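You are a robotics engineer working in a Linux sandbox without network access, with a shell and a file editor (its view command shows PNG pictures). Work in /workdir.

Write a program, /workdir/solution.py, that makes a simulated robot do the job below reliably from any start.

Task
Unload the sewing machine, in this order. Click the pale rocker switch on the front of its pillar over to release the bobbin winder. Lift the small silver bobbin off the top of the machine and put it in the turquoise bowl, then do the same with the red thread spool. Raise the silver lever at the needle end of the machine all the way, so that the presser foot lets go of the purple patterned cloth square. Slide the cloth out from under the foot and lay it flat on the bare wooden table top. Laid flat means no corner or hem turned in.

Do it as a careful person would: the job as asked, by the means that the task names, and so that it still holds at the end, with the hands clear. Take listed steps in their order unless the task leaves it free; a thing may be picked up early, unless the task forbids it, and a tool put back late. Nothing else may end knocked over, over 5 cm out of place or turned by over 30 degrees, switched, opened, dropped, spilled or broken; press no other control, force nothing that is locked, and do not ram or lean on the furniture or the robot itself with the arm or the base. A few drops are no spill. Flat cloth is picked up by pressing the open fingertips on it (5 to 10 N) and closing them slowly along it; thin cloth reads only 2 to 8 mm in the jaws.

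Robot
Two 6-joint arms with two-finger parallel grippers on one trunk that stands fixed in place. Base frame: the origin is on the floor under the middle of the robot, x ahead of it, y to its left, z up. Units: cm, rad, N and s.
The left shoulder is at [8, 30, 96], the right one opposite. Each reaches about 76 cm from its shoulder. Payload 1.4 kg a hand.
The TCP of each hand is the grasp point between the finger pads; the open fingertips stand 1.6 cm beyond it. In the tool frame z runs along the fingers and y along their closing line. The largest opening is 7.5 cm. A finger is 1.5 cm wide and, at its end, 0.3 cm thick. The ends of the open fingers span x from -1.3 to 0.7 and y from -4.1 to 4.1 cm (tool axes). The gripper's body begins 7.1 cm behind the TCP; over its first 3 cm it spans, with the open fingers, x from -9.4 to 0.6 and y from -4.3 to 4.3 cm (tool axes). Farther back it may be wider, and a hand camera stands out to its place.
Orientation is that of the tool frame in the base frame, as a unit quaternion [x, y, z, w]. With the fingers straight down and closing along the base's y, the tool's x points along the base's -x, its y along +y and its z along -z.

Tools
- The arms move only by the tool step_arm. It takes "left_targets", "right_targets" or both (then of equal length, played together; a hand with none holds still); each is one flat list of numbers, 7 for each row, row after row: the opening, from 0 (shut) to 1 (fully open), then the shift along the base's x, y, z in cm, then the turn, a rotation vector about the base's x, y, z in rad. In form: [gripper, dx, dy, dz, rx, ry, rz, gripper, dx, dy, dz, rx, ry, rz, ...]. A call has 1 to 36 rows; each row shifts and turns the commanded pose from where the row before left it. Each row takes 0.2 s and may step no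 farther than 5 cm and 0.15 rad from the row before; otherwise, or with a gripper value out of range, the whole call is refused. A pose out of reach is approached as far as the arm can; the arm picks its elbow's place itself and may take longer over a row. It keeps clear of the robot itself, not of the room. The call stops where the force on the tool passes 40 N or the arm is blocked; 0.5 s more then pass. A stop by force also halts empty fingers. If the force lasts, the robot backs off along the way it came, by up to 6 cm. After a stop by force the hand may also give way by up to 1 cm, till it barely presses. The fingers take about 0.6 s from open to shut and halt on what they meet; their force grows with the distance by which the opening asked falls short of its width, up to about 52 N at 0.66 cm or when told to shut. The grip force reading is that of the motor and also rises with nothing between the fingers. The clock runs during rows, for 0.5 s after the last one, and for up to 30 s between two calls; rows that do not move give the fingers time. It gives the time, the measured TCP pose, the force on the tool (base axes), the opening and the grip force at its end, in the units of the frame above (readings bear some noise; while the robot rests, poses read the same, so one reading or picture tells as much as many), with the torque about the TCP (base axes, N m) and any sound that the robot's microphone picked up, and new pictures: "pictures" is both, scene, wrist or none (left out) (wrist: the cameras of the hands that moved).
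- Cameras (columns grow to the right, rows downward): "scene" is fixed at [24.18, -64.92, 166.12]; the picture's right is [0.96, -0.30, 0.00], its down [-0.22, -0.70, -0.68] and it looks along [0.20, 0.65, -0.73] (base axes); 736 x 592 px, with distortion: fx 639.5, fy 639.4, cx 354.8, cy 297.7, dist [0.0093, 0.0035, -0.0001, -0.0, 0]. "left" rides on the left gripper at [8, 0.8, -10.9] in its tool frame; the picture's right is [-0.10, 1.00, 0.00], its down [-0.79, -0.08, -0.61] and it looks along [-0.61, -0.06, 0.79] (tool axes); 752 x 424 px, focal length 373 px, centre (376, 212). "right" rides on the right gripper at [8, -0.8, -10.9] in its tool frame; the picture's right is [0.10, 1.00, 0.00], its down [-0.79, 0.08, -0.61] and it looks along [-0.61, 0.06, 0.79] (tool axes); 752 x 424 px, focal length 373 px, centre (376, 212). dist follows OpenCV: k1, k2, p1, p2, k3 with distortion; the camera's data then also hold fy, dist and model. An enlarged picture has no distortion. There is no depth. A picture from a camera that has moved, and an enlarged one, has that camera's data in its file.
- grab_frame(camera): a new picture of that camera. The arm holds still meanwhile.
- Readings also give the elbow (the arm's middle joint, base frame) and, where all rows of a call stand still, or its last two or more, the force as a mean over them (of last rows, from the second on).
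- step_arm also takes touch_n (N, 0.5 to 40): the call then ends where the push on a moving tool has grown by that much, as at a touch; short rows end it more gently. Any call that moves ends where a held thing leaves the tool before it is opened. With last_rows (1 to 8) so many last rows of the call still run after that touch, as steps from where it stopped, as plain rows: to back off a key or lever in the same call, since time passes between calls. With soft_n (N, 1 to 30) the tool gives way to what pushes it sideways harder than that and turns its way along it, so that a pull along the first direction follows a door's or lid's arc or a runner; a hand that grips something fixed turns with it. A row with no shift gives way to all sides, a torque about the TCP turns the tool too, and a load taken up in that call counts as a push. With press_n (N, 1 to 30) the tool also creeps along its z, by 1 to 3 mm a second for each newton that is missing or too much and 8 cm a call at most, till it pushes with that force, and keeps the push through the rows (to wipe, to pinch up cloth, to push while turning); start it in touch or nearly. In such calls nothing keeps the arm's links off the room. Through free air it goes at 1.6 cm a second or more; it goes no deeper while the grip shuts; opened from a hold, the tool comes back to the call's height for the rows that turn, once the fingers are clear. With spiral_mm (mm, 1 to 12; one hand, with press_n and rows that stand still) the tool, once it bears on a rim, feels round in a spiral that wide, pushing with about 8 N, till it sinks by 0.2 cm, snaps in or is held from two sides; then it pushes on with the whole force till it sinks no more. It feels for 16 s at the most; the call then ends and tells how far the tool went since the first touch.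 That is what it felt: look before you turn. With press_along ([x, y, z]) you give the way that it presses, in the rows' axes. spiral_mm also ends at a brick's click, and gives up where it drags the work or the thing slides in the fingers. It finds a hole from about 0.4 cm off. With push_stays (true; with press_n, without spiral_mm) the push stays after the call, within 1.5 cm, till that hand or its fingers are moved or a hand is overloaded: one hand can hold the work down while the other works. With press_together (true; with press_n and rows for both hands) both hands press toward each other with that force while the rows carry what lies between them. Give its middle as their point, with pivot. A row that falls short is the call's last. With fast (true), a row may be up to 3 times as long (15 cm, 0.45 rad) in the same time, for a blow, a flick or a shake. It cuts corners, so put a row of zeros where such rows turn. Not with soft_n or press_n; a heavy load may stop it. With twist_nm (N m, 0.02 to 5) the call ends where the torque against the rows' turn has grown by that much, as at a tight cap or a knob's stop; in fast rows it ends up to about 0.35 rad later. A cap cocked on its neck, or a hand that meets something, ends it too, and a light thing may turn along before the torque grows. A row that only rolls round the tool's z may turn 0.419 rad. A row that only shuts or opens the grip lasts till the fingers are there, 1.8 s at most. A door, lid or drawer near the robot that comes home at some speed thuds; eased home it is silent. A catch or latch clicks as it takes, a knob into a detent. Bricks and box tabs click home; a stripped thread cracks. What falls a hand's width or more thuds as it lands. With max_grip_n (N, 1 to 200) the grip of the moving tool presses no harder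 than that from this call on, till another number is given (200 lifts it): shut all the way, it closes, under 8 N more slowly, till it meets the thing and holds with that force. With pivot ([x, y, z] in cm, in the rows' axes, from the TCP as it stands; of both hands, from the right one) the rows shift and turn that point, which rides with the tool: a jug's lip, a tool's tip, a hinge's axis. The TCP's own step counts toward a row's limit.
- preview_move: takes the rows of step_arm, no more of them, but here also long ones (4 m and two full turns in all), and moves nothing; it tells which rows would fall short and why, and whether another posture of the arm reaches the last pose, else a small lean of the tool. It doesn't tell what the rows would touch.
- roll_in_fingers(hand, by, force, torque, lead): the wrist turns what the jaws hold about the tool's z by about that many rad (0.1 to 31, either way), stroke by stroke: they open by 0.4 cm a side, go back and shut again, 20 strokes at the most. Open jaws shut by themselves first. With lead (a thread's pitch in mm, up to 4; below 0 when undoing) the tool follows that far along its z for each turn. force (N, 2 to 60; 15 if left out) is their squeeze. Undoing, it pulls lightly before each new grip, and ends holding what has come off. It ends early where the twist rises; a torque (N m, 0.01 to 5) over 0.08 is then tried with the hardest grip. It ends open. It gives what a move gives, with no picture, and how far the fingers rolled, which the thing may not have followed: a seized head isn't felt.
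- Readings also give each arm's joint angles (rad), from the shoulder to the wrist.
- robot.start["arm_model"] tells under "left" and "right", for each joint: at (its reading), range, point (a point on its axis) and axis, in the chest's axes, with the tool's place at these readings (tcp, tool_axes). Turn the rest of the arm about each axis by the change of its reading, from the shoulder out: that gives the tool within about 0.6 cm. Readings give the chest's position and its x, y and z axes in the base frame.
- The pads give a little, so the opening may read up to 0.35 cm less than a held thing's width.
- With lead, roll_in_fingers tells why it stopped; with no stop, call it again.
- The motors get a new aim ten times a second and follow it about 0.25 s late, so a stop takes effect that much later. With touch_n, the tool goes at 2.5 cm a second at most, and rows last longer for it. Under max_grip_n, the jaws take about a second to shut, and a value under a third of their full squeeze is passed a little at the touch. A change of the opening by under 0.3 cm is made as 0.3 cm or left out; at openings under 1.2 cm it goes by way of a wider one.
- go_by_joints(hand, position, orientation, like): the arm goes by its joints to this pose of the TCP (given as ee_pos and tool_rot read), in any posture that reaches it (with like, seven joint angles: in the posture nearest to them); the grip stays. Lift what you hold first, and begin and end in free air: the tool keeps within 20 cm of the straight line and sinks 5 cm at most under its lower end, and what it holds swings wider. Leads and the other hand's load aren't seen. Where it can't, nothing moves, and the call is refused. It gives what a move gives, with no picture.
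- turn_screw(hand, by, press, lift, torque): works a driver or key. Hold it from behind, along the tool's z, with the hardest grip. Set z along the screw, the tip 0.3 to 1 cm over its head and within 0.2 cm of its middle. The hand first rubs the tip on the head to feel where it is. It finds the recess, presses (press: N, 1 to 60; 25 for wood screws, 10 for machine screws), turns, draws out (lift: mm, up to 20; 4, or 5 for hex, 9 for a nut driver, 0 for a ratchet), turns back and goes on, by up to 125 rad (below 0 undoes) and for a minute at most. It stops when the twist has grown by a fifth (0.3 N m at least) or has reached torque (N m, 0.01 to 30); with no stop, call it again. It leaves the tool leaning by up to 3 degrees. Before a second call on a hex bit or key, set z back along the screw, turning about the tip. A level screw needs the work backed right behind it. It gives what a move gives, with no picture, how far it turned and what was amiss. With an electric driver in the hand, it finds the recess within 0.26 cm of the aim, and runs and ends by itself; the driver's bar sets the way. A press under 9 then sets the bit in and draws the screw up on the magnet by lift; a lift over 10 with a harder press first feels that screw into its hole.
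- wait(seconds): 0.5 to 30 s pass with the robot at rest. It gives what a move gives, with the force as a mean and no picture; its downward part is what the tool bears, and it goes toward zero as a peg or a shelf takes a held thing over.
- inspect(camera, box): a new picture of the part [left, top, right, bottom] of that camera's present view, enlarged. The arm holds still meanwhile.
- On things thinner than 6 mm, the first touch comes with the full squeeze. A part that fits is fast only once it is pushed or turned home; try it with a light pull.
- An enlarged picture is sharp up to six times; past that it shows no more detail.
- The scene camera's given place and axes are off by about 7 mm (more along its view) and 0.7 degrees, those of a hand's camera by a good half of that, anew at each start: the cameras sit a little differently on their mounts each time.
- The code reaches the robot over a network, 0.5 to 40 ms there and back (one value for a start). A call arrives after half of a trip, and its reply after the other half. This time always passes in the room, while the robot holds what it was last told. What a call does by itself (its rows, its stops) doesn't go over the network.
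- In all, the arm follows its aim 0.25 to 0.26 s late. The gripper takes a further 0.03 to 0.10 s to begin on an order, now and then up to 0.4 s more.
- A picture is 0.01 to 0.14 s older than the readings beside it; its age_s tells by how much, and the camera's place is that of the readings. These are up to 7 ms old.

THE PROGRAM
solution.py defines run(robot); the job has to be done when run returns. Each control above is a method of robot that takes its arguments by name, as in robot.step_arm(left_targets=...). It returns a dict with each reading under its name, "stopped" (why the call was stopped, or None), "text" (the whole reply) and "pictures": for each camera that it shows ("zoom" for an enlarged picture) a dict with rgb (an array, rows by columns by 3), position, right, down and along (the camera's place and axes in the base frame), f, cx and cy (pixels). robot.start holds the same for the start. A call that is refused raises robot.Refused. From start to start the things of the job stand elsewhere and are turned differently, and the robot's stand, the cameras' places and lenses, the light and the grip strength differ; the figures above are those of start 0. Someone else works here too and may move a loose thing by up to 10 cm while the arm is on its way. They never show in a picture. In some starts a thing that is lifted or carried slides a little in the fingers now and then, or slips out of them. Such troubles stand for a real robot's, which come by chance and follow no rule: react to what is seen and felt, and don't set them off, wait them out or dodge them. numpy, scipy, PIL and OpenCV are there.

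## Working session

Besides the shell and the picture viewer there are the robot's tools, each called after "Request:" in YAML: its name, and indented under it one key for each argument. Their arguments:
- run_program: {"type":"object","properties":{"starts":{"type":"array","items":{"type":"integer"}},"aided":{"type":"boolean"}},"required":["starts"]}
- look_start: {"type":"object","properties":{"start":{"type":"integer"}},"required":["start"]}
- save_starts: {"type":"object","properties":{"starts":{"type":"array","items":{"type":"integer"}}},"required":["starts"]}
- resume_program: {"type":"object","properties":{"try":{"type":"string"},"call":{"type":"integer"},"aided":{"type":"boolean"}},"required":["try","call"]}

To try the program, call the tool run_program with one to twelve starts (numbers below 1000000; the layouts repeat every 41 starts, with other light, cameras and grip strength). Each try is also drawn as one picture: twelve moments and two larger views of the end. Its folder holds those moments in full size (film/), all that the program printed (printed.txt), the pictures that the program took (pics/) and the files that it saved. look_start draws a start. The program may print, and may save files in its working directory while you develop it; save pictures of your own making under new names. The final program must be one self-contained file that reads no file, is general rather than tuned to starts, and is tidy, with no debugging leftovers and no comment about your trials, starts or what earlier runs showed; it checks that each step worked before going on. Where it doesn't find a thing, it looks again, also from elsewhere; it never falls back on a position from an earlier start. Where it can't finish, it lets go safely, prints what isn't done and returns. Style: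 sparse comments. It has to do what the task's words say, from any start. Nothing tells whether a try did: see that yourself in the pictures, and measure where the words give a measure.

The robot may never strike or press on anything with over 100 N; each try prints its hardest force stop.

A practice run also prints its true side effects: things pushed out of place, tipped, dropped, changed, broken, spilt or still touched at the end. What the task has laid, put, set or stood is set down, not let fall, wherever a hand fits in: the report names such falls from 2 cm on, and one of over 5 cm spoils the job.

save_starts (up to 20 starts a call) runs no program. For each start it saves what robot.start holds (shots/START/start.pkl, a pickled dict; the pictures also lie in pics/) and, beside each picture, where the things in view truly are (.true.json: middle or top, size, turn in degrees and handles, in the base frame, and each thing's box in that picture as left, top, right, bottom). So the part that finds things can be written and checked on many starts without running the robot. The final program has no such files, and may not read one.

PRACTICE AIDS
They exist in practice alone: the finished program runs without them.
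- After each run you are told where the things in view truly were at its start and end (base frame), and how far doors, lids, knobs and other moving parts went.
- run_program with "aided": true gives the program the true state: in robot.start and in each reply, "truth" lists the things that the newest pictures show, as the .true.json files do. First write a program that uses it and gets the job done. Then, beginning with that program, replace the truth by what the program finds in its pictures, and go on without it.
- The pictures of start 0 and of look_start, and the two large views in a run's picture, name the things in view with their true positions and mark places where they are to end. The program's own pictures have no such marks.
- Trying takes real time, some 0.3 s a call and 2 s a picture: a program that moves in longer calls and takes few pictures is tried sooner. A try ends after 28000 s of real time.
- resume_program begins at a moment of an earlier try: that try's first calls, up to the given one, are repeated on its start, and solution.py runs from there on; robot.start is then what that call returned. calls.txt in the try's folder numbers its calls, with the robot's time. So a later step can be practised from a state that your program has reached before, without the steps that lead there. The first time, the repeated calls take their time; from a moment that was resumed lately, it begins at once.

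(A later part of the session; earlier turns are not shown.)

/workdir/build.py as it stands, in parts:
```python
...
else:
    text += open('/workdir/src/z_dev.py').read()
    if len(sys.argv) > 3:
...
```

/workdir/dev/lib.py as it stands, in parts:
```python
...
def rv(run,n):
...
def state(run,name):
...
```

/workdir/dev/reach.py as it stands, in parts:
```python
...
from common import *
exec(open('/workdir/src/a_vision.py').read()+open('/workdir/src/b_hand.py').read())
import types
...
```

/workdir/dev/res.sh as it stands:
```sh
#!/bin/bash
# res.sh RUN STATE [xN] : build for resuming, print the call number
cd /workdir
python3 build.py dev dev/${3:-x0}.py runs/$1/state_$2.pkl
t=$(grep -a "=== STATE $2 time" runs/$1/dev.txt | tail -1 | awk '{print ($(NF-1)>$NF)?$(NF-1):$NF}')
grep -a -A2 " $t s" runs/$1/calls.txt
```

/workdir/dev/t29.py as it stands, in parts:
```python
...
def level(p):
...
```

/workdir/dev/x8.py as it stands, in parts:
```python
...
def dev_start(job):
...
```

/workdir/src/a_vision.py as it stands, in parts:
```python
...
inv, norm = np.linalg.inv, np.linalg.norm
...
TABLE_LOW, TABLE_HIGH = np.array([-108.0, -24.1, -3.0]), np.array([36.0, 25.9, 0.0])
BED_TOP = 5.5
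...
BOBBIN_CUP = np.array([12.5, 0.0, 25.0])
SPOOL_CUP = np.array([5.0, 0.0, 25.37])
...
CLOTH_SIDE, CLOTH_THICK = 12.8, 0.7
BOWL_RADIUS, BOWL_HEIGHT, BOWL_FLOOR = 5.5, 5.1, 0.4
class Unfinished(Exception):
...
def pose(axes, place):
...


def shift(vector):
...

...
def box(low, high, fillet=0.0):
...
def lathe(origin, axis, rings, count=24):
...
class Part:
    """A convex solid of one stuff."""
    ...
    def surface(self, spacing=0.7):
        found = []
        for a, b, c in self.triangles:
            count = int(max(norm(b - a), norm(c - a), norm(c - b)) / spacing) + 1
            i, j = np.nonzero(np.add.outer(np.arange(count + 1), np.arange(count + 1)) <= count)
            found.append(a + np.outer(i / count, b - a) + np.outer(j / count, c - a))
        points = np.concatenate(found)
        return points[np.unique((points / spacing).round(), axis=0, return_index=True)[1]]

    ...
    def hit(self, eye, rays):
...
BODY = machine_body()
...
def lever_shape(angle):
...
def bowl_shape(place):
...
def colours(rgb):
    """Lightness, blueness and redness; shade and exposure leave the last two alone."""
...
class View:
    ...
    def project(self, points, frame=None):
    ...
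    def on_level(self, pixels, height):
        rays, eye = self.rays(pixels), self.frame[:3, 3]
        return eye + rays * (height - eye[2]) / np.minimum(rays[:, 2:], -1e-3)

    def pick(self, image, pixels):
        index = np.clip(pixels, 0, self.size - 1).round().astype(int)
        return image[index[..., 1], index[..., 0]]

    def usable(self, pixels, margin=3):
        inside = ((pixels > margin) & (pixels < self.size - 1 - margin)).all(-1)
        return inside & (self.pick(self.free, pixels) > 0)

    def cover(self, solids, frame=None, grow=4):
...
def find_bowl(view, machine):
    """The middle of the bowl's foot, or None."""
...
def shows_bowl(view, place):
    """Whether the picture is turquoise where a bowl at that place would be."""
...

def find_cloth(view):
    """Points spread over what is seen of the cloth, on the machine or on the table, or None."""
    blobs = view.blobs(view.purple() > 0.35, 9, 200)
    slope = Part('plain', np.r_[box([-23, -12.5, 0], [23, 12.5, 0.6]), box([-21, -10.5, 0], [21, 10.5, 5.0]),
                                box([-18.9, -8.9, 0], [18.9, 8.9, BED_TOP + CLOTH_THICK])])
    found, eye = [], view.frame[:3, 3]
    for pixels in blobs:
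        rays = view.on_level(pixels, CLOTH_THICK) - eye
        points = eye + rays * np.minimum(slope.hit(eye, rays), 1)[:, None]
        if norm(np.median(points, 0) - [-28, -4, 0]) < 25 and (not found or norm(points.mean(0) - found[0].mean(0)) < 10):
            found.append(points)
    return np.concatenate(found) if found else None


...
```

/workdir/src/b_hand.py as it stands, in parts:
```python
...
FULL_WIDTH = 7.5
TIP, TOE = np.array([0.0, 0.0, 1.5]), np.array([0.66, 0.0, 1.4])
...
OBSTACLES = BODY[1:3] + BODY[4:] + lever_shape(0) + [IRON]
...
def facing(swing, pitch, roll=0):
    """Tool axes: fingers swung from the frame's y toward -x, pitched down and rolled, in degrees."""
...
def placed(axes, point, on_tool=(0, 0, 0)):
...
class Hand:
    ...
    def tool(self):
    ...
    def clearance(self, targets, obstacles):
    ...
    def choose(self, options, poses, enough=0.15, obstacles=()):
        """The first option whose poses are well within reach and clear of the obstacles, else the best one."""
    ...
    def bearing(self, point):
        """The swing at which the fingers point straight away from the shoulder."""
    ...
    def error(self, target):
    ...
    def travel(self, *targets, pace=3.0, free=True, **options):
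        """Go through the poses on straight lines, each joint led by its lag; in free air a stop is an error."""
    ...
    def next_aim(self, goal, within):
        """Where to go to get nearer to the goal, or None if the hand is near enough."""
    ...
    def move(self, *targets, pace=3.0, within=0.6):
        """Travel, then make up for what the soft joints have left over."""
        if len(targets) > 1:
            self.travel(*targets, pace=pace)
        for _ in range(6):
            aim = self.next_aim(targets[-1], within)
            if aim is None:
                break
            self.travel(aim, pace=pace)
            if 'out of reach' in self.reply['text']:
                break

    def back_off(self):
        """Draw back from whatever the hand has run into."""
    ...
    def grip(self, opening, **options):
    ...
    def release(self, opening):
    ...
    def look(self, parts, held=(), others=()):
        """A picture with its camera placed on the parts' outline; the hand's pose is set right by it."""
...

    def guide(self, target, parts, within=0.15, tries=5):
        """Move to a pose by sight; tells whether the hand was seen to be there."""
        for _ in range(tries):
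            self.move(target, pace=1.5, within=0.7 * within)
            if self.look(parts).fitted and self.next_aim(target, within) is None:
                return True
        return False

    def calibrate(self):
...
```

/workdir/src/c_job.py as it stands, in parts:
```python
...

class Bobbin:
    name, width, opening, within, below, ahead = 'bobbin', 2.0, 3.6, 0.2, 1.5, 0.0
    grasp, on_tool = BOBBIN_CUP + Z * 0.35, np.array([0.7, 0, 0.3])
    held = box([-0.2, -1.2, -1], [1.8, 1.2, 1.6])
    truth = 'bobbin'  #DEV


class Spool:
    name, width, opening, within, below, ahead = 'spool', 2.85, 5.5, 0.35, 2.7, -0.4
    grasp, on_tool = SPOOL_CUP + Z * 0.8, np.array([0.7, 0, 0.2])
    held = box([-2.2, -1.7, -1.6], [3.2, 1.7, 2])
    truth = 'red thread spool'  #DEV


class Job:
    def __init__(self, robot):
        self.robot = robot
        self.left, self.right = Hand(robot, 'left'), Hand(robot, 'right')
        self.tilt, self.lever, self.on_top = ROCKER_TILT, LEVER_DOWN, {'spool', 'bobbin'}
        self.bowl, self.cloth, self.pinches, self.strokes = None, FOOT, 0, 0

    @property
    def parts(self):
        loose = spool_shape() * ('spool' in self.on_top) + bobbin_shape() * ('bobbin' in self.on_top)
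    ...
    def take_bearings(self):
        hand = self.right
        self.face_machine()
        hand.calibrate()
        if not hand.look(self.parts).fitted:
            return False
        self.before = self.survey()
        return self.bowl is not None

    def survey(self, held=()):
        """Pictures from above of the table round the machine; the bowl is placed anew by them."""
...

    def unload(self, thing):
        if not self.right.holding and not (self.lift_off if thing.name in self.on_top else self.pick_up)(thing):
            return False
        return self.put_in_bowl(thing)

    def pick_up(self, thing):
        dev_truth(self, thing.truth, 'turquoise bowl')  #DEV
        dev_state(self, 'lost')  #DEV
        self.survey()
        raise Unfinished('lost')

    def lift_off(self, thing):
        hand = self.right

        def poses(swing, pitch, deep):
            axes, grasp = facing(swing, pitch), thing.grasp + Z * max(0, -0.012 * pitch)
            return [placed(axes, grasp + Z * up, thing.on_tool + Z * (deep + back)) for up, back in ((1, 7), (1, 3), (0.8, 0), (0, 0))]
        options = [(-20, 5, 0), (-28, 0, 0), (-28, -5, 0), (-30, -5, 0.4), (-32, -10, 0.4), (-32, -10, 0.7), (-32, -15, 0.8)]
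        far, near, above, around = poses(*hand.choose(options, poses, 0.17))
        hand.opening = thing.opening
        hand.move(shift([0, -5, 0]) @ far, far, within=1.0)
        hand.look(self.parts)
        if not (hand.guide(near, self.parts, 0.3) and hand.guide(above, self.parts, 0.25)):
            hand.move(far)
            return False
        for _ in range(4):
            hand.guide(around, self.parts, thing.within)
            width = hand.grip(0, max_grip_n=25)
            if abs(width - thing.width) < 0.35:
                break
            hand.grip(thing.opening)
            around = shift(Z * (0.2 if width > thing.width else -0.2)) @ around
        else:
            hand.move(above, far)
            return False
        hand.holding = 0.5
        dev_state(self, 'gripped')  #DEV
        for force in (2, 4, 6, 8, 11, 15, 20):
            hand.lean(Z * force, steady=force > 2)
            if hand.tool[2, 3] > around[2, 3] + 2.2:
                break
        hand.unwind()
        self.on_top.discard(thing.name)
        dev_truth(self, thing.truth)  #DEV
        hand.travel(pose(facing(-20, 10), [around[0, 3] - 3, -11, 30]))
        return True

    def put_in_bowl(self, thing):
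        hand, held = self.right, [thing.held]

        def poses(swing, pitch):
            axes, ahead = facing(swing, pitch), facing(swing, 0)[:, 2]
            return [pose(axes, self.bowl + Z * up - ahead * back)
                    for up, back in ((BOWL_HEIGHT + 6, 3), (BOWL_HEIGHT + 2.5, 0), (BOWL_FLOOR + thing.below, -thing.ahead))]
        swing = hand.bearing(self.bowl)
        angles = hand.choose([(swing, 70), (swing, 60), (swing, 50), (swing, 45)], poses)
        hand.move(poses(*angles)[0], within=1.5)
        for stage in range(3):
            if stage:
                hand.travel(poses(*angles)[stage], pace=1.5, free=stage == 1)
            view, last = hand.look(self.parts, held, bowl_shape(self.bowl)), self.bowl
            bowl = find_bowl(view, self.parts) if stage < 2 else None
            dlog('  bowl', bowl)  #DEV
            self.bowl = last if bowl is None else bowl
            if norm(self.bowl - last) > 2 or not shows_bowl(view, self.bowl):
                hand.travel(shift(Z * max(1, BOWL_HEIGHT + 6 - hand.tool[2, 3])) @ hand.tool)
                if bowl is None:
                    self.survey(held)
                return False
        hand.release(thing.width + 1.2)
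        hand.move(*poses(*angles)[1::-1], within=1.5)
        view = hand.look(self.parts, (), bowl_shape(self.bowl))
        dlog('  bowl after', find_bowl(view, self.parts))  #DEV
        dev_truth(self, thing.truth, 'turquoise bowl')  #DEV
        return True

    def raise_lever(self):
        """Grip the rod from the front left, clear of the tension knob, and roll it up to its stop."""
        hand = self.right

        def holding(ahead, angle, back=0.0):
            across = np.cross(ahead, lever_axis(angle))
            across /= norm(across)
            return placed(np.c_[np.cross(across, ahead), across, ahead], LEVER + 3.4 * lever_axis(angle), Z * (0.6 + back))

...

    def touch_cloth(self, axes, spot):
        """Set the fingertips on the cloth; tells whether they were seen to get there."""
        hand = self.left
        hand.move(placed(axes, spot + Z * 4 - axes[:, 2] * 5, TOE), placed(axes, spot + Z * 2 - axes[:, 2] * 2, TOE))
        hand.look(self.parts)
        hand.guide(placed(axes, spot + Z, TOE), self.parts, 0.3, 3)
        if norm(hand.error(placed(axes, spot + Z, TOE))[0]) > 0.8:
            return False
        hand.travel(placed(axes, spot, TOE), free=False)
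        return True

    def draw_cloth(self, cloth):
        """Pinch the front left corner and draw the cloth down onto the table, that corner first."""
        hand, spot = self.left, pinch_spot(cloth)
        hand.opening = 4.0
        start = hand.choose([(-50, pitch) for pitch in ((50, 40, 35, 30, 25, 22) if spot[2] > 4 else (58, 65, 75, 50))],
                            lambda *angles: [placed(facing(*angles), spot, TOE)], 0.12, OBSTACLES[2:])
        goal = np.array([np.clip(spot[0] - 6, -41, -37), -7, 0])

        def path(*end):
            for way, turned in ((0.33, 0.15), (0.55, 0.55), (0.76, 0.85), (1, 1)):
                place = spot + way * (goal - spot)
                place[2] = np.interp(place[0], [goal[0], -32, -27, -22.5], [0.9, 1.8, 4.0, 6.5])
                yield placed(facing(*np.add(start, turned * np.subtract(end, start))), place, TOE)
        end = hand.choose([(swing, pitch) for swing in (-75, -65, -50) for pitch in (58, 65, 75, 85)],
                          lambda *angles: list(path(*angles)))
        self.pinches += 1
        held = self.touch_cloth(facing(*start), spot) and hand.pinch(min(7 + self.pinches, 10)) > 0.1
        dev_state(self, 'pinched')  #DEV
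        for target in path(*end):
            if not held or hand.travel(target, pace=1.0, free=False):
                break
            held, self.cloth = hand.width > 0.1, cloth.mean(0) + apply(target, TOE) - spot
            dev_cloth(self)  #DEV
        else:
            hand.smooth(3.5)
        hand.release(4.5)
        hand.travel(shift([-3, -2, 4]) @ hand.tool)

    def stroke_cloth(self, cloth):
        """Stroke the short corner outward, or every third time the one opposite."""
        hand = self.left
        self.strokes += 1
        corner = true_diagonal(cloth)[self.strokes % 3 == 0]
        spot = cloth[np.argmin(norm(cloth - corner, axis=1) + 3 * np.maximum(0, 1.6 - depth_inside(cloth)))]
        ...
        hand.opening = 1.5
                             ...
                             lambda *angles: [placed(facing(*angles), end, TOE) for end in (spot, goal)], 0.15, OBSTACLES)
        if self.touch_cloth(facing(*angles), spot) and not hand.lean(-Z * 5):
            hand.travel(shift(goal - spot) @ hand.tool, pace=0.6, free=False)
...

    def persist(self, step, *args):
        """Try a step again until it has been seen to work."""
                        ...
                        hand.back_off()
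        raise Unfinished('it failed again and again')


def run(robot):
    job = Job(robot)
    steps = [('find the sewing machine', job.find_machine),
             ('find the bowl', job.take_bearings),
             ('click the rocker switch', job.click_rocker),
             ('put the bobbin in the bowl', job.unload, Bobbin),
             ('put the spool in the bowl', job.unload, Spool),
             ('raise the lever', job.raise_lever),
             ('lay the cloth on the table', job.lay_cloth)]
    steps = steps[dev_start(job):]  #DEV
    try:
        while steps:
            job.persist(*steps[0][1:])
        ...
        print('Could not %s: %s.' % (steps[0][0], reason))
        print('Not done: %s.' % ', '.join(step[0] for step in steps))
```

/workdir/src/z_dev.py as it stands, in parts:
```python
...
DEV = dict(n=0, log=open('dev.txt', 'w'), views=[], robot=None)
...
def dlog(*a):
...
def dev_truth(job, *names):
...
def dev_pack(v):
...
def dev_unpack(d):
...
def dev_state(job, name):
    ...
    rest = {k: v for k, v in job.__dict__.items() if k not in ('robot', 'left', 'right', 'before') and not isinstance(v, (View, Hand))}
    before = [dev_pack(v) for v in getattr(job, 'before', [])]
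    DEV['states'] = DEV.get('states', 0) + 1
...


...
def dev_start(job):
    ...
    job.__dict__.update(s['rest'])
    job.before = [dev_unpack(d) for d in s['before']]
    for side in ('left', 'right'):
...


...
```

View /workdir/view/a.png

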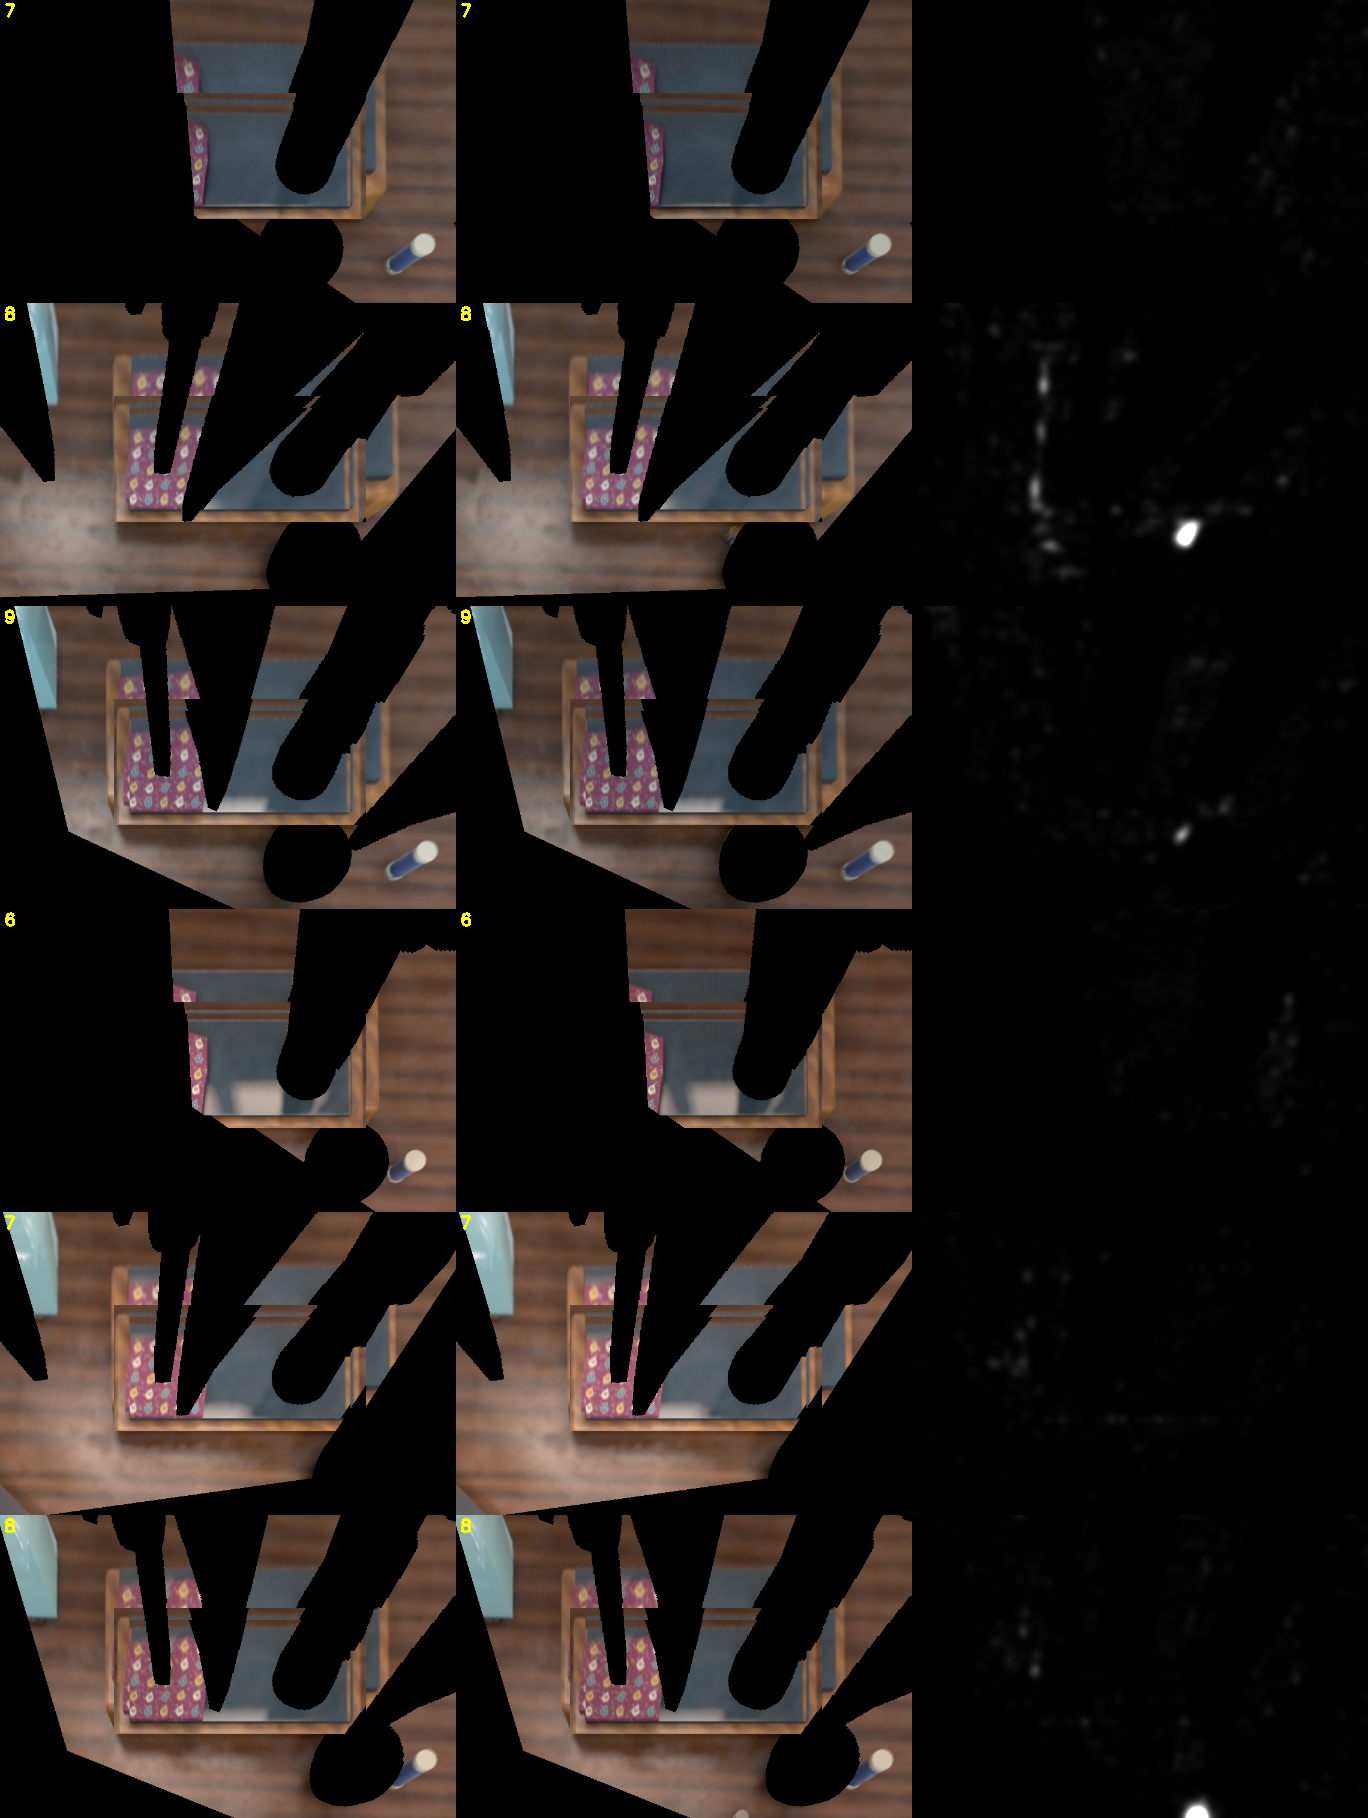

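```bash
cd /workdir; cp -r src src_old2; python3 - <<'E'
import re
p='src/a_vision.py'; t=open(p).read()
t=t.replace('''        return eye + rays * (height - eye[2]) / np.minimum(rays[:, 2:], -1e-3)

''','''        return eye + rays * (height - eye[2]) / np.minimum(rays[:, 2:], -1e-3)

    def onto(self, pixels, height, solid):
        """Where the pixels' rays meet the solid, or else that level."""
        eye = self.frame[:3, 3]
        rays = self.on_level(pixels, height) - eye
        return eye + rays * np.minimum(solid.hit(eye, rays), 1)[:, None]

''')
t=t.replace('''    found, eye = [], view.frame[:3, 3]
    for pixels in blobs:
        rays = view.on_level(pixels, CLOTH_THICK) - eye
        points = eye + rays * np.minimum(slope.hit(eye, rays), 1)[:, None]
''','''    found = []
    for pixels in blobs:
        points = view.onto(pixels, CLOTH_THICK, slope)
''')
t=t.replace('''def find_cloth(view):''','''def bowl_contents(view, place):
    """Of what lies in the bowl: how much darker its darkest spot is, and the area in cm2 that is red or cream."""
    inside = view.cover([lathe(place, Z, [(BOWL_HEIGHT, BOWL_RADIUS - 0.9)])], grow=0) & (view.free > 0)
    per_cm, light = view.f / norm(place - view.frame[:3, 3]), view.rgb[..., 1:].mean(-1)
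    usual, tone = cv2.medianBlur(light.astype(np.uint8), int(2.4 * per_cm) | 1), colours(view.rgb)[inside]
    warm = (tone[:, 2] > -0.05) & (tone[:, 1] < -0.1)
    return np.log((usual + 6.0) / (light + 6))[inside].max(initial=0), warm.sum() / per_cm ** 2


def find_fallen(view, earlier, height, hidden):
    """The most marked change since an earlier picture from nearly there: its strength, and its middle at that height."""
    base = Part('plain', box([-20.5, -10, 0], [20.5, 10, BED_TOP + height]))
    pixels = np.argwhere(np.ones_like(view.free))[:, ::-1]
    points = view.onto(pixels, height, base).reshape(*view.free.shape, 3)
    there = earlier.project(points).astype(np.float32)
    seen = (view.free > 0) & ~view.cover(hidden) & earlier.usable(there) & ~earlier.pick(earlier.cover(hidden), there)
    seen &= ((points > TABLE_LOW - 1) & (points < TABLE_HIGH + [1, -15, 10])).all(-1) & (points[..., 0] > -45)
    weight, reach = seen.astype(np.float32), np.ones((7, 7))

    def detail(rgb):
        log = np.log(rgb + 12)
        return log - cv2.GaussianBlur(log * weight[..., None], (0, 0), 22) / (cv2.GaussianBlur(weight, (0, 0), 22)[..., None] + 1e-3)
    now, then = detail(view.rgb), detail(cv2.remap(earlier.rgb, there, None, cv2.INTER_LINEAR))
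    change = np.maximum(now - cv2.dilate(then, reach), cv2.erode(then, reach) - now).max(-1).clip(0) * weight
    strength = cv2.GaussianBlur(change, (0, 0), 5)
    middle = points.reshape(-1, 3)[strength.argmax()]
    near = (norm(points - middle, axis=-1) < 1.5 + 2 * height) & (strength >= 0.3 * strength.max())
    return strength.max(), np.r_[points[near].mean(0)[:2], middle[2] - height]


def find_cloth(view):''')
open(p,'w').write(t)

p='src/c_job.py'; t=open(p).read()
a=t.index('class Bobbin:'); b=t.index('class Job:')
t=t[:a]+'''class Bobbin:
    name, width, length, lying = 'bobbin', 2.0, 1.15, 1.15
    grasp, on_tool, opening, within = BOBBIN_CUP + Z * 0.35, np.array([0.7, 0, 0.3]), 3.6, 0.2
    held, below, ahead = box([-0.2, -1.2, -1], [1.8, 1.2, 1.6]), 1.5, 0.0
    truth = 'bobbin'  #DEV

    @staticmethod
    def shows(darkness, _):
        return darkness > 0.4


class Spool:
    name, width, length, lying = 'spool', 2.85, 4.3, 2.9
    grasp, on_tool, opening, within = SPOOL_CUP + Z * 0.8, np.array([0.7, 0, 0.2]), 5.5, 0.35
    held, below, ahead = box([-2.2, -1.7, -1.6], [3.2, 1.7, 2]), 2.7, -0.4
    truth = 'red thread spool'  #DEV

    @staticmethod
    def shows(_, warm_area):
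        return warm_area > 3.5


'''+t[b:]
a=t.index('    def unload(self, thing):'); b=t.index('    def lift_off(self, thing):')
t=t[:a]+'''    def unload(self, thing):
        if self.right.holding:
            return self.put_in_bowl(thing)
        if thing.name in self.on_top:
            return self.lift_off(thing) and self.put_in_bowl(thing)
        self.right.move(self.way_into_bowl(thing)[0], within=1.5)
        return self.sees_in_bowl(thing) or (self.pick_up(thing) and self.put_in_bowl(thing))

'''+t[b:]
t=t.replace('''        else:
            hand.move(above, far)
            return False
        hand.holding = 0.5
''','''        else:
            if width < 1:
                self.on_top.discard(thing.name)
            hand.move(above, far)
            return False
        hand.holding = 0.5
''')
a=t.index('    def put_in_bowl(self, thing):'); b=t.index('    def raise_lever(self):')
t=t[:a]+'''    def pick_up(self, thing):
        """Find a thing that has slipped by what has changed round the machine, and take it from above."""
        hand, (earlier, old_bowl) = self.right, self.before
        views, bowl = self.survey(), bowl_shape(self.bowl)
        hidden = [part.points for part in BODY[4:] + lever_shape(self.lever) + bowl_shape(old_bowl) + bowl]
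        found = [find_fallen(*pair, thing.lying / 2, hidden) for pair in zip(views, earlier) if pair[0].fitted]
        strength, spot = max(found, key=lambda item: item[0], default=(0, None))
        dlog('  FALLEN', found)  #DEV
        dev_truth(self, thing.truth, 'turquoise bowl')  #DEV
        if strength < 0.13:
            self.on_top.add(thing.name)  # it may have dropped back on its pin
            return False
        hand.opening, swing, spot = max(thing.width, thing.length) + 2.6, hand.bearing(spot), spot + Z * 0.25
        options = [(swing + more, pitch) for more in (0, 25, -25, 50, -50, 75, -75) for pitch in (70, 85, 55, 45)]
        axes = facing(*hand.choose(options, lambda *angles: [placed(facing(*angles), spot + Z * 0.6, TIP)], 0.06, OBSTACLES + bowl))
        above = placed(axes, spot + Z * 5 - axes[:, 2] * 6, TIP)
        hand.move(above, within=1.5)
        if hand.touch(axes, spot, TIP, self.parts, bowl) and 0.9 < hand.grip(0, max_grip_n=25) < 4.6:
            hand.holding = 0.5
        else:
            hand.release(min(hand.width + 3, FULL_WIDTH))
        hand.travel(shift(Z * 2) @ hand.tool, above)
        return hand.holding > 0

    def way_into_bowl(self, thing, angles=()):
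        """Poses from above the bowl down to where the thing lies on its floor."""
        def poses(swing, pitch):
            axes, ahead = facing(swing, pitch), facing(swing, 0)[:, 2]
            return [pose(axes, self.bowl + Z * up - ahead * back)
                    for up, back in ((BOWL_HEIGHT + 6, 3), (BOWL_HEIGHT + 2.5, 0), (BOWL_FLOOR + thing.below, -thing.ahead))]
        swing = self.right.bearing(self.bowl)
        return poses(*self.right.choose([(swing, pitch) for pitch in (70, 60, 50, 45)], poses))

    def put_in_bowl(self, thing):
        hand, held, way = self.right, [thing.held], self.way_into_bowl(thing)
        hand.move(way[0], within=1.5)
        for stage in range(3):
            if stage:
                hand.travel(way[stage], pace=1.5, free=stage == 1)
            view, last = hand.look(self.parts, held, bowl_shape(self.bowl)), self.bowl
            bowl = find_bowl(view, self.parts) if stage < 2 else None
            dlog('  bowl', bowl)  #DEV
            self.bowl = last if bowl is None else bowl
            if norm(self.bowl - last) > 2 or not shows_bowl(view, self.bowl):
                hand.travel(shift(Z * max(1, BOWL_HEIGHT + 6 - hand.tool[2, 3])) @ hand.tool)
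                if bowl is None:
                    self.survey(held)
                return False
            way = shift(self.bowl - last) @ way
        hand.release(hand.width + 1.2)
        hand.move(way[1], way[0], within=1.5)
        dev_truth(self, thing.truth, 'turquoise bowl')  #DEV
        return self.sees_in_bowl(thing)

    def sees_in_bowl(self, thing):
        view = self.right.look(self.parts, (), bowl_shape(self.bowl))
        bowl = find_bowl(view, self.parts)
        dlog('  bowl after', bowl)  #DEV
        self.bowl = self.bowl if bowl is None else bowl
        dlog('  CONTENTS', bowl_contents(view, self.bowl))  #DEV
        return shows_bowl(view, self.bowl) and thing.shows(*bowl_contents(view, self.bowl))

'''.replace('thing, angles=()','thing')+t[b:]
t=t.replace("        self.before = self.survey()\n","        self.before = self.survey(), self.bowl\n")
a=t.index('    def touch_cloth(self'); b=t.index('    def draw_cloth(self')
t=t[:a]+t[b:]
t=t.replace("self.touch_cloth(facing(*start), spot)","hand.touch(facing(*start), spot, TOE, self.parts)").replace("self.touch_cloth(facing(*angles), spot)","hand.touch(facing(*angles), spot, TOE, self.parts)")
t=t.replace('''        raise Unfinished('it failed again and again')
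''','''        raise Unfinished('it failed again and again')

    def let_go(self):
        """Set down what is still held, away from the bowl, and take the hands clear."""
        hand = self.right
        if hand.holding:
            spot = max(np.array([[-15, -16, 2.2], [2, -16, 2.2]]), key=lambda place: norm(place - self.bowl))
            axes, hand.holding = facing(hand.bearing(spot), 55), 0.0
            if not hand.travel(pose(axes, spot + Z * 10), free=False):
                hand.travel(pose(axes, spot), pace=1.5, free=False)
        for hand in (self.left, self.right):
            if hand.clearance([hand.tool], BODY + lever_shape(self.lever)) < 4:
                hand.release(min(hand.width + 1.5, FULL_WIDTH))
                hand.back_off()
''')
t=t.replace('''        print('Not done: %s.' % ', '.join(step[0] for step in steps))
''','''        print('Not done: %s.' % ', '.join(step[0] for step in steps))
        job.let_go()
''')
t=t.replace("for _ in range(6):\n            try:","for _ in range(8):\n            try:")
open(p,'w').write(t)

p='src/b_hand.py'; t=open(p).read()
t=t.replace('''    def guide(self, target, parts, within=0.15, tries=5):
        """Move to a pose by sight; tells whether the hand was seen to be there."""
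        for _ in range(tries):
            self.move(target, pace=1.5, within=0.7 * within)
            if self.look(parts).fitted and self.next_aim(target, within) is None:
                return True
        return False
''','''    def guide(self, target, parts, within=0.15, tries=5, others=()):
        """Move to a pose by sight; tells whether the hand was seen to be there."""
        for _ in range(tries):
            self.move(target, pace=1.5, within=0.7 * within)
            if self.look(parts, (), others).fitted and self.next_aim(target, within) is None:
                return True
        return False

    def touch(self, axes, spot, tip, parts, others=()):
        """Set that point of the fingers on a spot from above; tells whether it got there."""
        self.move(placed(axes, spot + Z * 4 - axes[:, 2] * 5, tip), placed(axes, spot + Z * 2 - axes[:, 2] * 2, tip))
        self.look(parts, (), others)
        self.guide(placed(axes, spot + Z, tip), parts, 0.3, 3, others)
        if norm(self.error(placed(axes, spot + Z, tip))[0]) > 0.8:
            return False
        self.travel(placed(axes, spot, tip), free=False)
        return True
''')
open(p,'w').write(t)

p='src/z_dev.py'; t=open(p).read()
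t=t.replace("before = [dev_pack(v) for v in getattr(job, 'before', [])]","before = [dev_pack(v) for v in getattr(job, 'before', [[]])[0]]")
t=t.replace("job.before = [dev_unpack(d) for d in s['before']]","job.before = [dev_unpack(d) for d in s['before']], job.bowl")
open(p,'w').write(t)
E
cat > dev/t30.py <<'E'
from lib import *
import re
for run,src,ids in (('039_start102','037_start102',(7,8,9)),('040_start104','037_start104',(6,7,8))):
    s=state(src,'3'); bowl=s['rest']['bowl']
    hidden=[p.points for p in BODY[4:]+lever_shape(50)+bowl_shape(bowl)]
    for b,n in zip(s['before'],ids):
        t0=time.time(); print(run,n,find_fallen(rv(run,n),b,0.57,hidden),'%.1f'%(time.time()-t0))
for run in sorted(glob.glob('/workdir/runs/0[23]*')):
    if not glob.glob(run+'/dev.txt'): continue
    L=open(run+'/dev.txt',errors='ignore').read().splitlines()
    out=[];cnt=0
    for i,l in enumerate(L):
        if l.startswith('  bowl') and 'None' not in l and 'look v' in L[i-1]:
            n=int(re.search(r'look v(\d+)',L[i-1]).group(1))
            v=rv(run.split('/')[-1],n)
            b=np.array([float(x) for x in re.findall(r'-?\d+\.?\d*',l)])
            cnt+='after' in l
            out.append('%s%d:%.2f/%.1f'%('A' if 'after' in l else '',cnt,*bowl_contents(v,b)))
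    if out: print(run[-12:],' '.join(out))
E
python3 dev/t30.py | cut -c1-200
```

```text
039_start102 7 (np.float32(0.052870713), array([  4.75, -10.03,   0.78])) 0.3
039_start102 8 (np.float32(0.28323308), array([  5.72, -12.71,  -0.  ])) 0.3
039_start102 9 (np.float32(0.06235276), array([  5.03, -11.84,   0.  ])) 0.3
040_start104 6 (np.float32(0.03333208), array([ 11.46, -10.  ,   1.57])) 0.3
040_start104 7 (np.float32(0.041110992), array([ 12.3 , -10.  ,   1.56])) 0.3
040_start104 8 (np.float32(0.47508013), array([  7.4 , -24.19,   0.  ])) 0.3
s/028_start0 0:0.29/0.0 0:0.38/0.0 0:0.74/3.1 0:0.71/1.9
/028_start23 0:0.17/0.0 0:0.17/0.0 0:0.43/0.0 0:0.44/0.0
s/028_start4 0:0.23/0.0 0:0.28/0.0 0:0.35/0.0 0:0.33/0.0
s/030_start1 0:0.26/0.0 0:0.35/0.0 0:0.89/0.0 0:0.83/0.0
/030_start23 0:0.18/0.0 0:0.15/0.0 0:0.38/0.0 0:0.46/0.0
/030_start30 0:0.21/0.0 0:0.26/0.0
/030_start40 0:0.14/0.0
s/030_start6 0:0.16/0.0 0:0.22/0.0 0:0.36/0.0
s/030_start8 0:0.32/0.0 0:0.34/0.0 0:0.56/0.0 0:0.39/0.0
/031_start14 0:0.06/0.0 0:0.22/0.0 0:0.35/0.0 0:1.34/0.0 A1:0.71/0.0 1:0.32/0.0 1:0.41/0.0 A2:0.57/10.5
/031_start27 0:0.13/0.0 0:0.31/0.0 0:0.31/0.0 A1:0.54/1.8 1:0.83/2.8 A2:1.38/13.1
/031_start40 0:0.25/0.0 0:0.26/0.0 0:0.34/0.3 A1:0.94/0.0 1:0.48/0.0 1:0.47/0.0 A2:1.36/15.1
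/032_start10 0:0.13/0.0 0:0.08/0.0 0:0.14/0.0 0:0.29/0.0 0:0.39/0.0 A1:0.72/0.0 1:0.35/0.0 1:0.38/0.0 A2:0.58/15.8
/032_start11 0:0.15/0.0 0:0.21/0.0 0:0.32/0.0 A1:0.70/0.0 1:0.67/0.0 1:0.37/0.0 A2:0.63/14.5
s/032_start2 0:0.17/0.0 0:0.14/0.0 0:0.27/0.0 0:0.36/0.0 A1:0.67/0.0 1:0.35/0.0 1:0.36/0.0 A2:0.69/16.3
/032_start27 0:0.18/0.0 0:0.47/12.8 0:0.09/0.0 0:0.28/0.0 0:0.34/0.0 0:0.20/0.0 0:0.52/11.7 0:0.09/0.0 0:0.25/0.0 0:0.33/0.0 0:0.21/0.0 0:0.49/13.0 0:0.09/0.0 0:0.26/0.0 0:0.34/0.0 0:0.19/0.0 0:0.10/0
s/032_start3 0:0.16/0.0 0:0.12/0.0 0:0.21/0.0 0:0.33/0.6 0:0.40/1.4 A1:0.70/1.5 1:0.37/0.1 1:0.39/0.2 A2:1.48/15.1
s/032_start5 0:0.07/0.0 0:0.14/0.0 0:0.24/0.0 0:0.34/0.0 A1:0.63/0.0 1:0.68/0.0 1:0.49/0.0 A2:0.76/16.7
s/032_start7 0:0.14/0.0 0:0.10/0.0 0:0.22/0.0 0:0.31/0.0 A1:0.73/0.0 1:0.61/0.0 1:0.38/0.0 A2:0.83/14.5
s/032_start9 0:0.09/0.0 0:0.12/0.0 0:0.20/0.0 0:0.28/0.0 A1:0.69/0.0 1:0.68/0.0 1:0.53/0.0 A2:1.56/12.3
037_start100 0:0.08/0.0 0:0.13/0.0 0:0.24/0.0 0:0.45/0.0 A1:0.75/0.0 1:0.73/0.0 1:0.40/0.0 A2:0.65/14.5
037_start101 0:0.09/0.0 0:0.18/0.0 0:0.30/0.0 0:0.37/0.0 A1:0.75/0.0 1:0.51/0.0 1:0.41/0.0 A2:0.67/15.9
037_start102 0:0.13/0.0 0:0.08/0.0 0:0.18/0.0 0:0.35/0.0 0:0.51/0.0 A1:0.67/0.0 1:0.54/0.0 1:0.66/0.0 A2:0.62/14.5
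037_start103 0:0.07/0.0 0:0.13/0.0 0:0.22/0.0 0:0.31/0.0 A1:0.64/0.0 1:0.46/0.0 1:0.58/0.0 A2:0.70/15.6
037_start104 0:0.21/0.0 0:0.09/0.0 0:0.29/0.0 0:0.41/0.2 A1:0.67/0.1 1:0.71/0.0 1:0.48/0.6 A2:1.17/11.7
037_start105 0:0.12/0.0 0:0.21/0.0 0:0.27/0.0 0:0.18/0.0 A1:0.91/0.0 1:0.26/0.0 1:0.39/0.0 A2:0.80/12.0
037_start106 0:0.06/0.0 0:0.19/0.0 0:0.30/0.0 0:0.43/0.0 A1:0.72/0.0 1:0.56/0.0 1:0.51/0.0 A2:2.11/14.0
037_start107 0:0.20/0.0 0:0.11/0.0 0:0.39/0.0 0:0.51/0.0 A1:0.76/0.0 1:0.45/0.0 1:0.52/0.0 A2:1.58/11.6
037_start108 0:0.11/0.0 0:0.08/0.0 0:0.25/0.0 0:0.33/0.0 A1:0.93/0.0 1:0.91/0.0 1:0.54/0.0 A2:0.63/18.7
037_start109 0:0.12/0.0 0:0.10/0.0 0:0.20/0.0 0:0.29/0.0 A1:0.64/3.1 1:0.59/3.5 A2:2.01/18.1
039_start102 0:0.16/0.0 0:0.07/0.0 0:0.20/0.0 0:0.14/0.0 0:0.07/0.0 0:0.18/0.0
```

```bash
cd /workdir; python3 - <<'E'
p='src/a_vision.py'; t=open(p).read()
t=t.replace("""    seen &= ((points > TABLE_LOW - 1) & (points < TABLE_HIGH + [1, -15, 10])).all(-1) & (points[..., 0] > -45)
""","""    seen &= ((points[..., :2] > TABLE_LOW[:2] - 1) & (points[..., :2] < [TABLE_HIGH[0] + 1, 10])).all(-1)
""")
t=t.replace("np.r_[points[near].mean(0)[:2], middle[2] - height]","np.r_[points[near].mean(0)[:2], BED_TOP * (middle[2] > BED_TOP)]")
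open(p,'w').write(t)
p='src/c_job.py'; t=open(p).read()
t=t.replace("warm_area > 3.5","warm_area > 6")
open(p,'w').write(t)
E
cat > dev/x10.py <<'E'
THINGS = [Bobbin]
#VAR
def run(robot):
    job = Job(robot)
    dev_start(job)
    for thing in THINGS:
        job.persist(job.unload, thing)
E
bash dev/res.sh 039_start102 lost_bobbin x10; cat dev/x0.py
```

```text
1456 lines
49 66.3 s step_arm
50 68.8 s step_arm
51 68.8 s grab_frame
```

Request:
resume_program:
  try: "039_start102"
  call: 49
  aided: true

```text
start 102: the program ran to its end; ended at 104 s after 31 calls; force stops 0; side effects: none; picture: runs/041_start102/film.png
truly, at the start (base frame, cm): bobbin winder clutch middle [69.9, -15.0, 95.0], turned to 16.0 degrees (shut 0.0, open 16.0); bobbin middle [73.9, -13.1, 101.2], turned -135.0 degrees; turquoise bowl middle [57.1, -23.5, 78.5], turned -48.0 degrees; red thread spool middle [68.6, -7.8, 102.4], turned -135.0 degrees; presser foot lever middle [53.4, 9.1, 90.3], turned to 50.0 degrees (shut 0.0, open 50.0); unsewn pot holder middle [55.2, 3.2, 81.8], its own corners [[45.9, 3.6, 81.9], [54.7, -5.6, 81.8], [64.3, 2.8, 81.8], [55.5, 12.0, 81.8]], 100% lying open; mending table top [40.3, 21.9, 76.0], turned -45.0 degrees; iron heat dial middle [44.9, 35.7, 83.9], turned to 0.0 degrees (shut 0.0, open 270.0); iron middle [43.8, 36.8, 83.6], turned -45.0 degrees; presser foot middle [56.3, 5.4, 83.7], slid to 1.2 (shut 0.0, open 1.2); thread tension knob middle [52.8, 2.6, 94.5], turned to 0.0 degrees (shut 0.0, open 240.0); iron cord middle [32.4, 59.9, 80.9]; blue thread spool middle [70.7, -35.4, 78.2], turned -135.0 degrees; stitch length knob middle [69.4, -15.4, 89.0], turned to 0.0 degrees (shut 0.0, open 180.0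); sewing machine middle [65.1, -4.2, 88.7], turned -45.0 degrees; thread drawer middle [69.6, -23.8, 62.8], slid to 0.0 (shut 0.0, open 32.8)
truly, at the end (base frame, cm): bobbin winder clutch middle [69.9, -15.0, 95.1], turned to 0.0 degrees (shut 0.0, open 16.0); bobbin middle [57.2, -23.7, 77.0], turned 7.0 degrees; turquoise bowl middle [57.1, -23.6, 78.5], turned -48.0 degrees; red thread spool middle [68.6, -7.8, 102.4], turned -135.0 degrees; presser foot lever middle [53.4, 9.1, 90.3], turned to 50.0 degrees (shut 0.0, open 50.0); unsewn pot holder middle [55.2, 3.2, 81.8], its own corners [[45.9, 3.6, 81.9], [54.8, -5.6, 81.8], [64.3, 2.8, 81.8], [55.5, 12.0, 81.8]], 100% lying open; mending table top [40.3, 21.9, 76.0], turned -45.0 degrees; stitch length knob middle [69.4, -15.4, 89.0], turned to 0.0 degrees (shut 0.0, open 180.0); blue thread spool middle [70.7, -35.4, 78.2], turned -135.0 degrees; sewing machine middle [65.1, -4.2, 88.7], turned -45.0 degrees; sewing machine flywheel middle [77.4, -16.6, 96.5], turned to -0.0 degrees (shut 0.0, open 360.0); thread tension knob middle [52.8, 2.6, 94.5], turned to 0.0 degrees (shut 0.0, open 240.0); sewing machine crank middle [82.0, -21.2, 91.2], turned to -0.0 degrees (shut 0.0, open 360.0); thread drawer middle [69.6, -23.8, 62.8], slid to 0.0 (shut 0.0, open 32.8); iron heat dial middle [44.9, 35.7, 83.9], turned to 0.0 degrees (shut 0.0, open 270.0); presser foot middle [56.3, 5.4, 83.7], slid to 1.2 (shut 0.0, open 1.2)
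truly, parts that move: bobbin winder clutch turns from 0 (shut) to 16 (open) degrees: 16 at the start, 0 to 16 on the way, 0 at the end; presser foot lever turns from 0 (shut) to 50 (open) degrees: 50 at the start, 50 to 50 on the way, 50 at the end; iron heat dial turns from 0 (shut) to 270 (open) degrees: 0 at the start, 0 to 0 on the way, 0 at the end; presser foot slides from 0 (shut) to 12 (open) mm: 12 at the start, 12 to 12 on the way, 12 at the end; thread tension knob turns from 0 (shut) to 240 (open) degrees: 0 at the start, 0 to 0 on the way, 0 at the end; stitch length knob turns from 0 (shut) to 180 (open) degrees: 0 at the start, 0 to 0 on the way, 0 at the end; thread drawer slides from 0 (shut) to 328 (open) mm: 0 at the start, 0 to 0 on the way, 0 at the end; sewing machine flywheel turns from 0 (shut) to 360 (open) degrees: 0 at the start, 0 to 0 on the way, -0 at the end
```

```bash
cd /workdir; grep -a -v "err " runs/041_start102/dev.txt | cut -c1-190 | sed -n 1,60p; bash dev/res.sh 040_start104 lost_bobbin x10
```

```text
  chose (np.float64(0.346631395147466), (np.float64(-37.971475419807525), 70))
t68.9 r 10 d [ -2.56  -5.   -20.41] 46  -> [  6.28 -21.47  11.31] pitch 70 w 3.5 g 0.1 F [-3.6  -3.62  0.1 ] 
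  look v1 q 0.96 moved [-0.1   0.01  0.14] joints [ 0.1  0.2  0.3  1.1  1.3 -0.4] at [  6.16 -21.42  11.58]
  bowl after [  8.16 -19.39   0.  ]
  CONTENTS (np.float64(0.35089514244110565), np.float64(0.0))
  turquoise 0.9653050582304884
  chose (np.float64(0.4701172821769888), (np.float64(-42.32931395531864), 60))
t71.0 r 6 d [-3.05 -4.98  9.99] 11  -> [  7.89 -27.16  20.6 ] pitch 61 w 7.5 g 0.0 F [2.11 3.54 1.2 ] 
  look v2 q 0.90 moved [-0.07  0.03  0.01] joints [ 0.1  0.2  0.3  1.1  1.3 -0.4] at [  7.84 -27.13  20.61]
  bowl [  8.12 -19.33   0.  ]
  chose (np.float64(0.5076503116329012), (np.float64(-4.419201023400383), 70))
t74.3 r 12 d [-20.74  19.93   3.97] 40  -> [-20.05 -28.2   24.59] pitch 70 w 7.5 g 0.0 F [ 0.43 -0.56 -2.7 ] 
  look v3 q 0.86 moved [ 0.09 -0.06 -0.02] joints [ 0.1  0.1  0.4  1.1  1.4 -0.3] at [-19.92 -28.27  24.56]
  bowl [  8.14 -19.28  -0.  ]
  chose (np.float64(0.4674594266543295), (np.float64(-31.020889174468852), 70))
t76.7 r 8 d [  9.92 -12.51  -0.64] 27  -> [ -4.81 -30.06  24.41] pitch 70 w 7.5 g 0.1 F [-1.9 -2.9 -1.7] 
  look v4 q 0.91 moved [-0.09  0.11  0.08] joints [ 0.1  0.1  0.4  1.1  1.4 -0.3] at [ -4.91 -29.94  24.48]
  bowl [  8.21 -19.29  -0.  ]
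  FALLEN [(np.float32(1.075101), array([  2.56, -12.45,   0.  ])), (np.float32(0.51231056), array([  2.64, -13.23,   0.  ])), (np.float32(0.30121893), array([  2.53, -13.39,   0.  ]))]
  TRUTH bobbin [  2.47 -13.22   0.6 ] {'tilt': 180} 
  TRUTH turquoise bowl [  7.99 -19.3    2.5 ] {'tilt': 0} 
  chose (np.float64(-0.03617207976196575), (np.float64(-3.890616514345826), 70))
t80.5 r 9 d [ 15.35   5.64 -12.61] 28  -> [  2.27 -14.99  12.35] pitch 70 w 4.6 g 0.0 F [-4.79 -6.66 -1.3 ] 
t82.1 r 5 d [ 0.84  0.84 -7.3 ] 0  -> [  2.28 -13.89   5.41] pitch 70 w 4.6 g 0.1 F [-0.91 -2.05  1.  ] 
  look v6 q 0.97 moved [ 0.09 -0.3  -0.1 ] joints [ 0.   0.3  0.3  1.1  1.3 -0.3] at [  2.4  -14.23   5.26]
t83.5 r 4 d [ 1.2   1.05 -2.6 ] 1  -> [  2.31 -13.07   2.92] pitch 71 w 4.6 g 0.1 F [-4.5  -8.78  2.  ] 
t84.7 r 3 d [ 0.35 -0.22  0.09] 1  -> [  2.38 -13.06   2.92] pitch 71 w 4.6 g 0.3 F [-0.2  -2.76  4.3 ] 
t85.8 r 3 d [ 0.13 -0.01 -0.14] 1  -> [  2.38 -13.08   2.92] pitch 71 w 4.6 g 0.6 F [-1.61 -5.17  3.3 ] 
t87.0 r 3 d [ 0.14 -0.04 -0.21] 0  -> [  2.36 -13.06   2.89] pitch 71 w 4.6 g 0.9 F [ 2.05 -1.2   6.7 ] 
t88.1 r 3 d [ 0.08 -0.1  -0.11] 0  -> [  2.38 -13.06   2.88] pitch 70 w 4.6 g 0.7 F [ 2.05 -0.35  6.3 ] 
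  look v7 q 0.73 moved [-0.01 -0.04  0.03] joints [ 0.   0.3  0.4  1.   1.3 -0.3] at [  2.37 -13.07   2.91]
t89.3 r 3 d [-0.08 -0.3  -1.61] 1  -> [  2.51 -13.15   2.81] pitch 70 w 4.62 g 0.6 F [-0.56 -2.41 10.  ] 
t91.9 r 3 d [0. 0. 0.] 0 {'max_grip_n': 25} -> [  2.19 -13.17   2.6 ] pitch 70 w 1.91 g 21.1 F [-5.56 -9.7   9.  ] 
t93.8 r 7 d [-0.79 -1.59 12.88] 3  -> [  2.85 -14.29  11.92] pitch 69 w 1.91 g 20.6 F [-0.85 -0.57 -3.2 ] 
  chose (np.float64(0.33189024770673714), (np.float64(-37.995881370298534), 70))
t95.9 r 8 d [-2.79 -7.8  -1.27] 35  -> [  6.78 -21.69  10.97] pitch 70 w 1.91 g 20.7 F [ 2.53  5.1  -0.3 ] 
  look v8 q 0.95 moved [-0.12  0.06  0.03] joints [ 0.   0.3  0.4  1.   1.3 -0.4] at [  6.64 -21.56  11.  ]
  bowl [  8.15 -19.5    0.  ]
  turquoise 0.9544975609756098
t97.7 r 5 d [ 2.74  0.43 -4.26] 1  -> [  8.22 -19.54   7.54] pitch 70 w 1.91 g 21.3 F [-4.3  -5.32  0.5 ] 
  look v9 q 0.86 moved [-0.02  0.01  0.04] joints [ 0.   0.2  0.4  1.   1.3 -0.4] at [  8.22 -19.52   7.58]
  bowl [  8.12 -19.49   0.  ]
  turquoise 0.9760871164741373
t99.6 r 6 d [-0.57  0.07 -6.2 ] 1  -> [  8.38 -19.26   3.05] pitch 69 w 1.91 g 21.0 F [-1.34 -1.49  5.7 ] 
  look v10 q 1.00 moved [-0.01 -0.52  0.17] joints [ 0.   0.2  0.4  1.   1.3 -0.4] at [  8.38 -19.77   3.21]
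  bowl None
  turquoise 0.931377424167081
t101.5 r 3 d [0. 0. 0.] 0  -> [  8.38 -19.79   3.33] pitch 69 w 3.1 g 0.2 F [-1.13 -1.42  0.7 ] 
t103.5 r 7 d [-2.52 -0.06 10.24] 1  -> [  6.21 -22.27  11.12] pitch 70 w 3.1 g 0.0 F [ 0.99  0.29 -0.3 ] 
  TRUTH bobbin [  8.2  -19.37   1.  ] {'tilt': 180} 
  TRUTH turquoise bowl [  8.06 -19.37   2.5 ] {'tilt': 0} 
  look v12 q 0.99 moved [-0.    0.06  0.02] joints [ 0.   0.3  0.4  1.   1.3 -0.4] at [  6.23 -22.09  11.09]
  bowl after [  8.25 -19.54   0.  ]
  CONTENTS (np.float64(0.6573313587706656), np.float64(0.30803466785619177))
  turquoise 0.9455482521661189
1456 lines
46 65.0 s step_arm
47 67.7 s step_arm
48 67.7 s grab_frame
```

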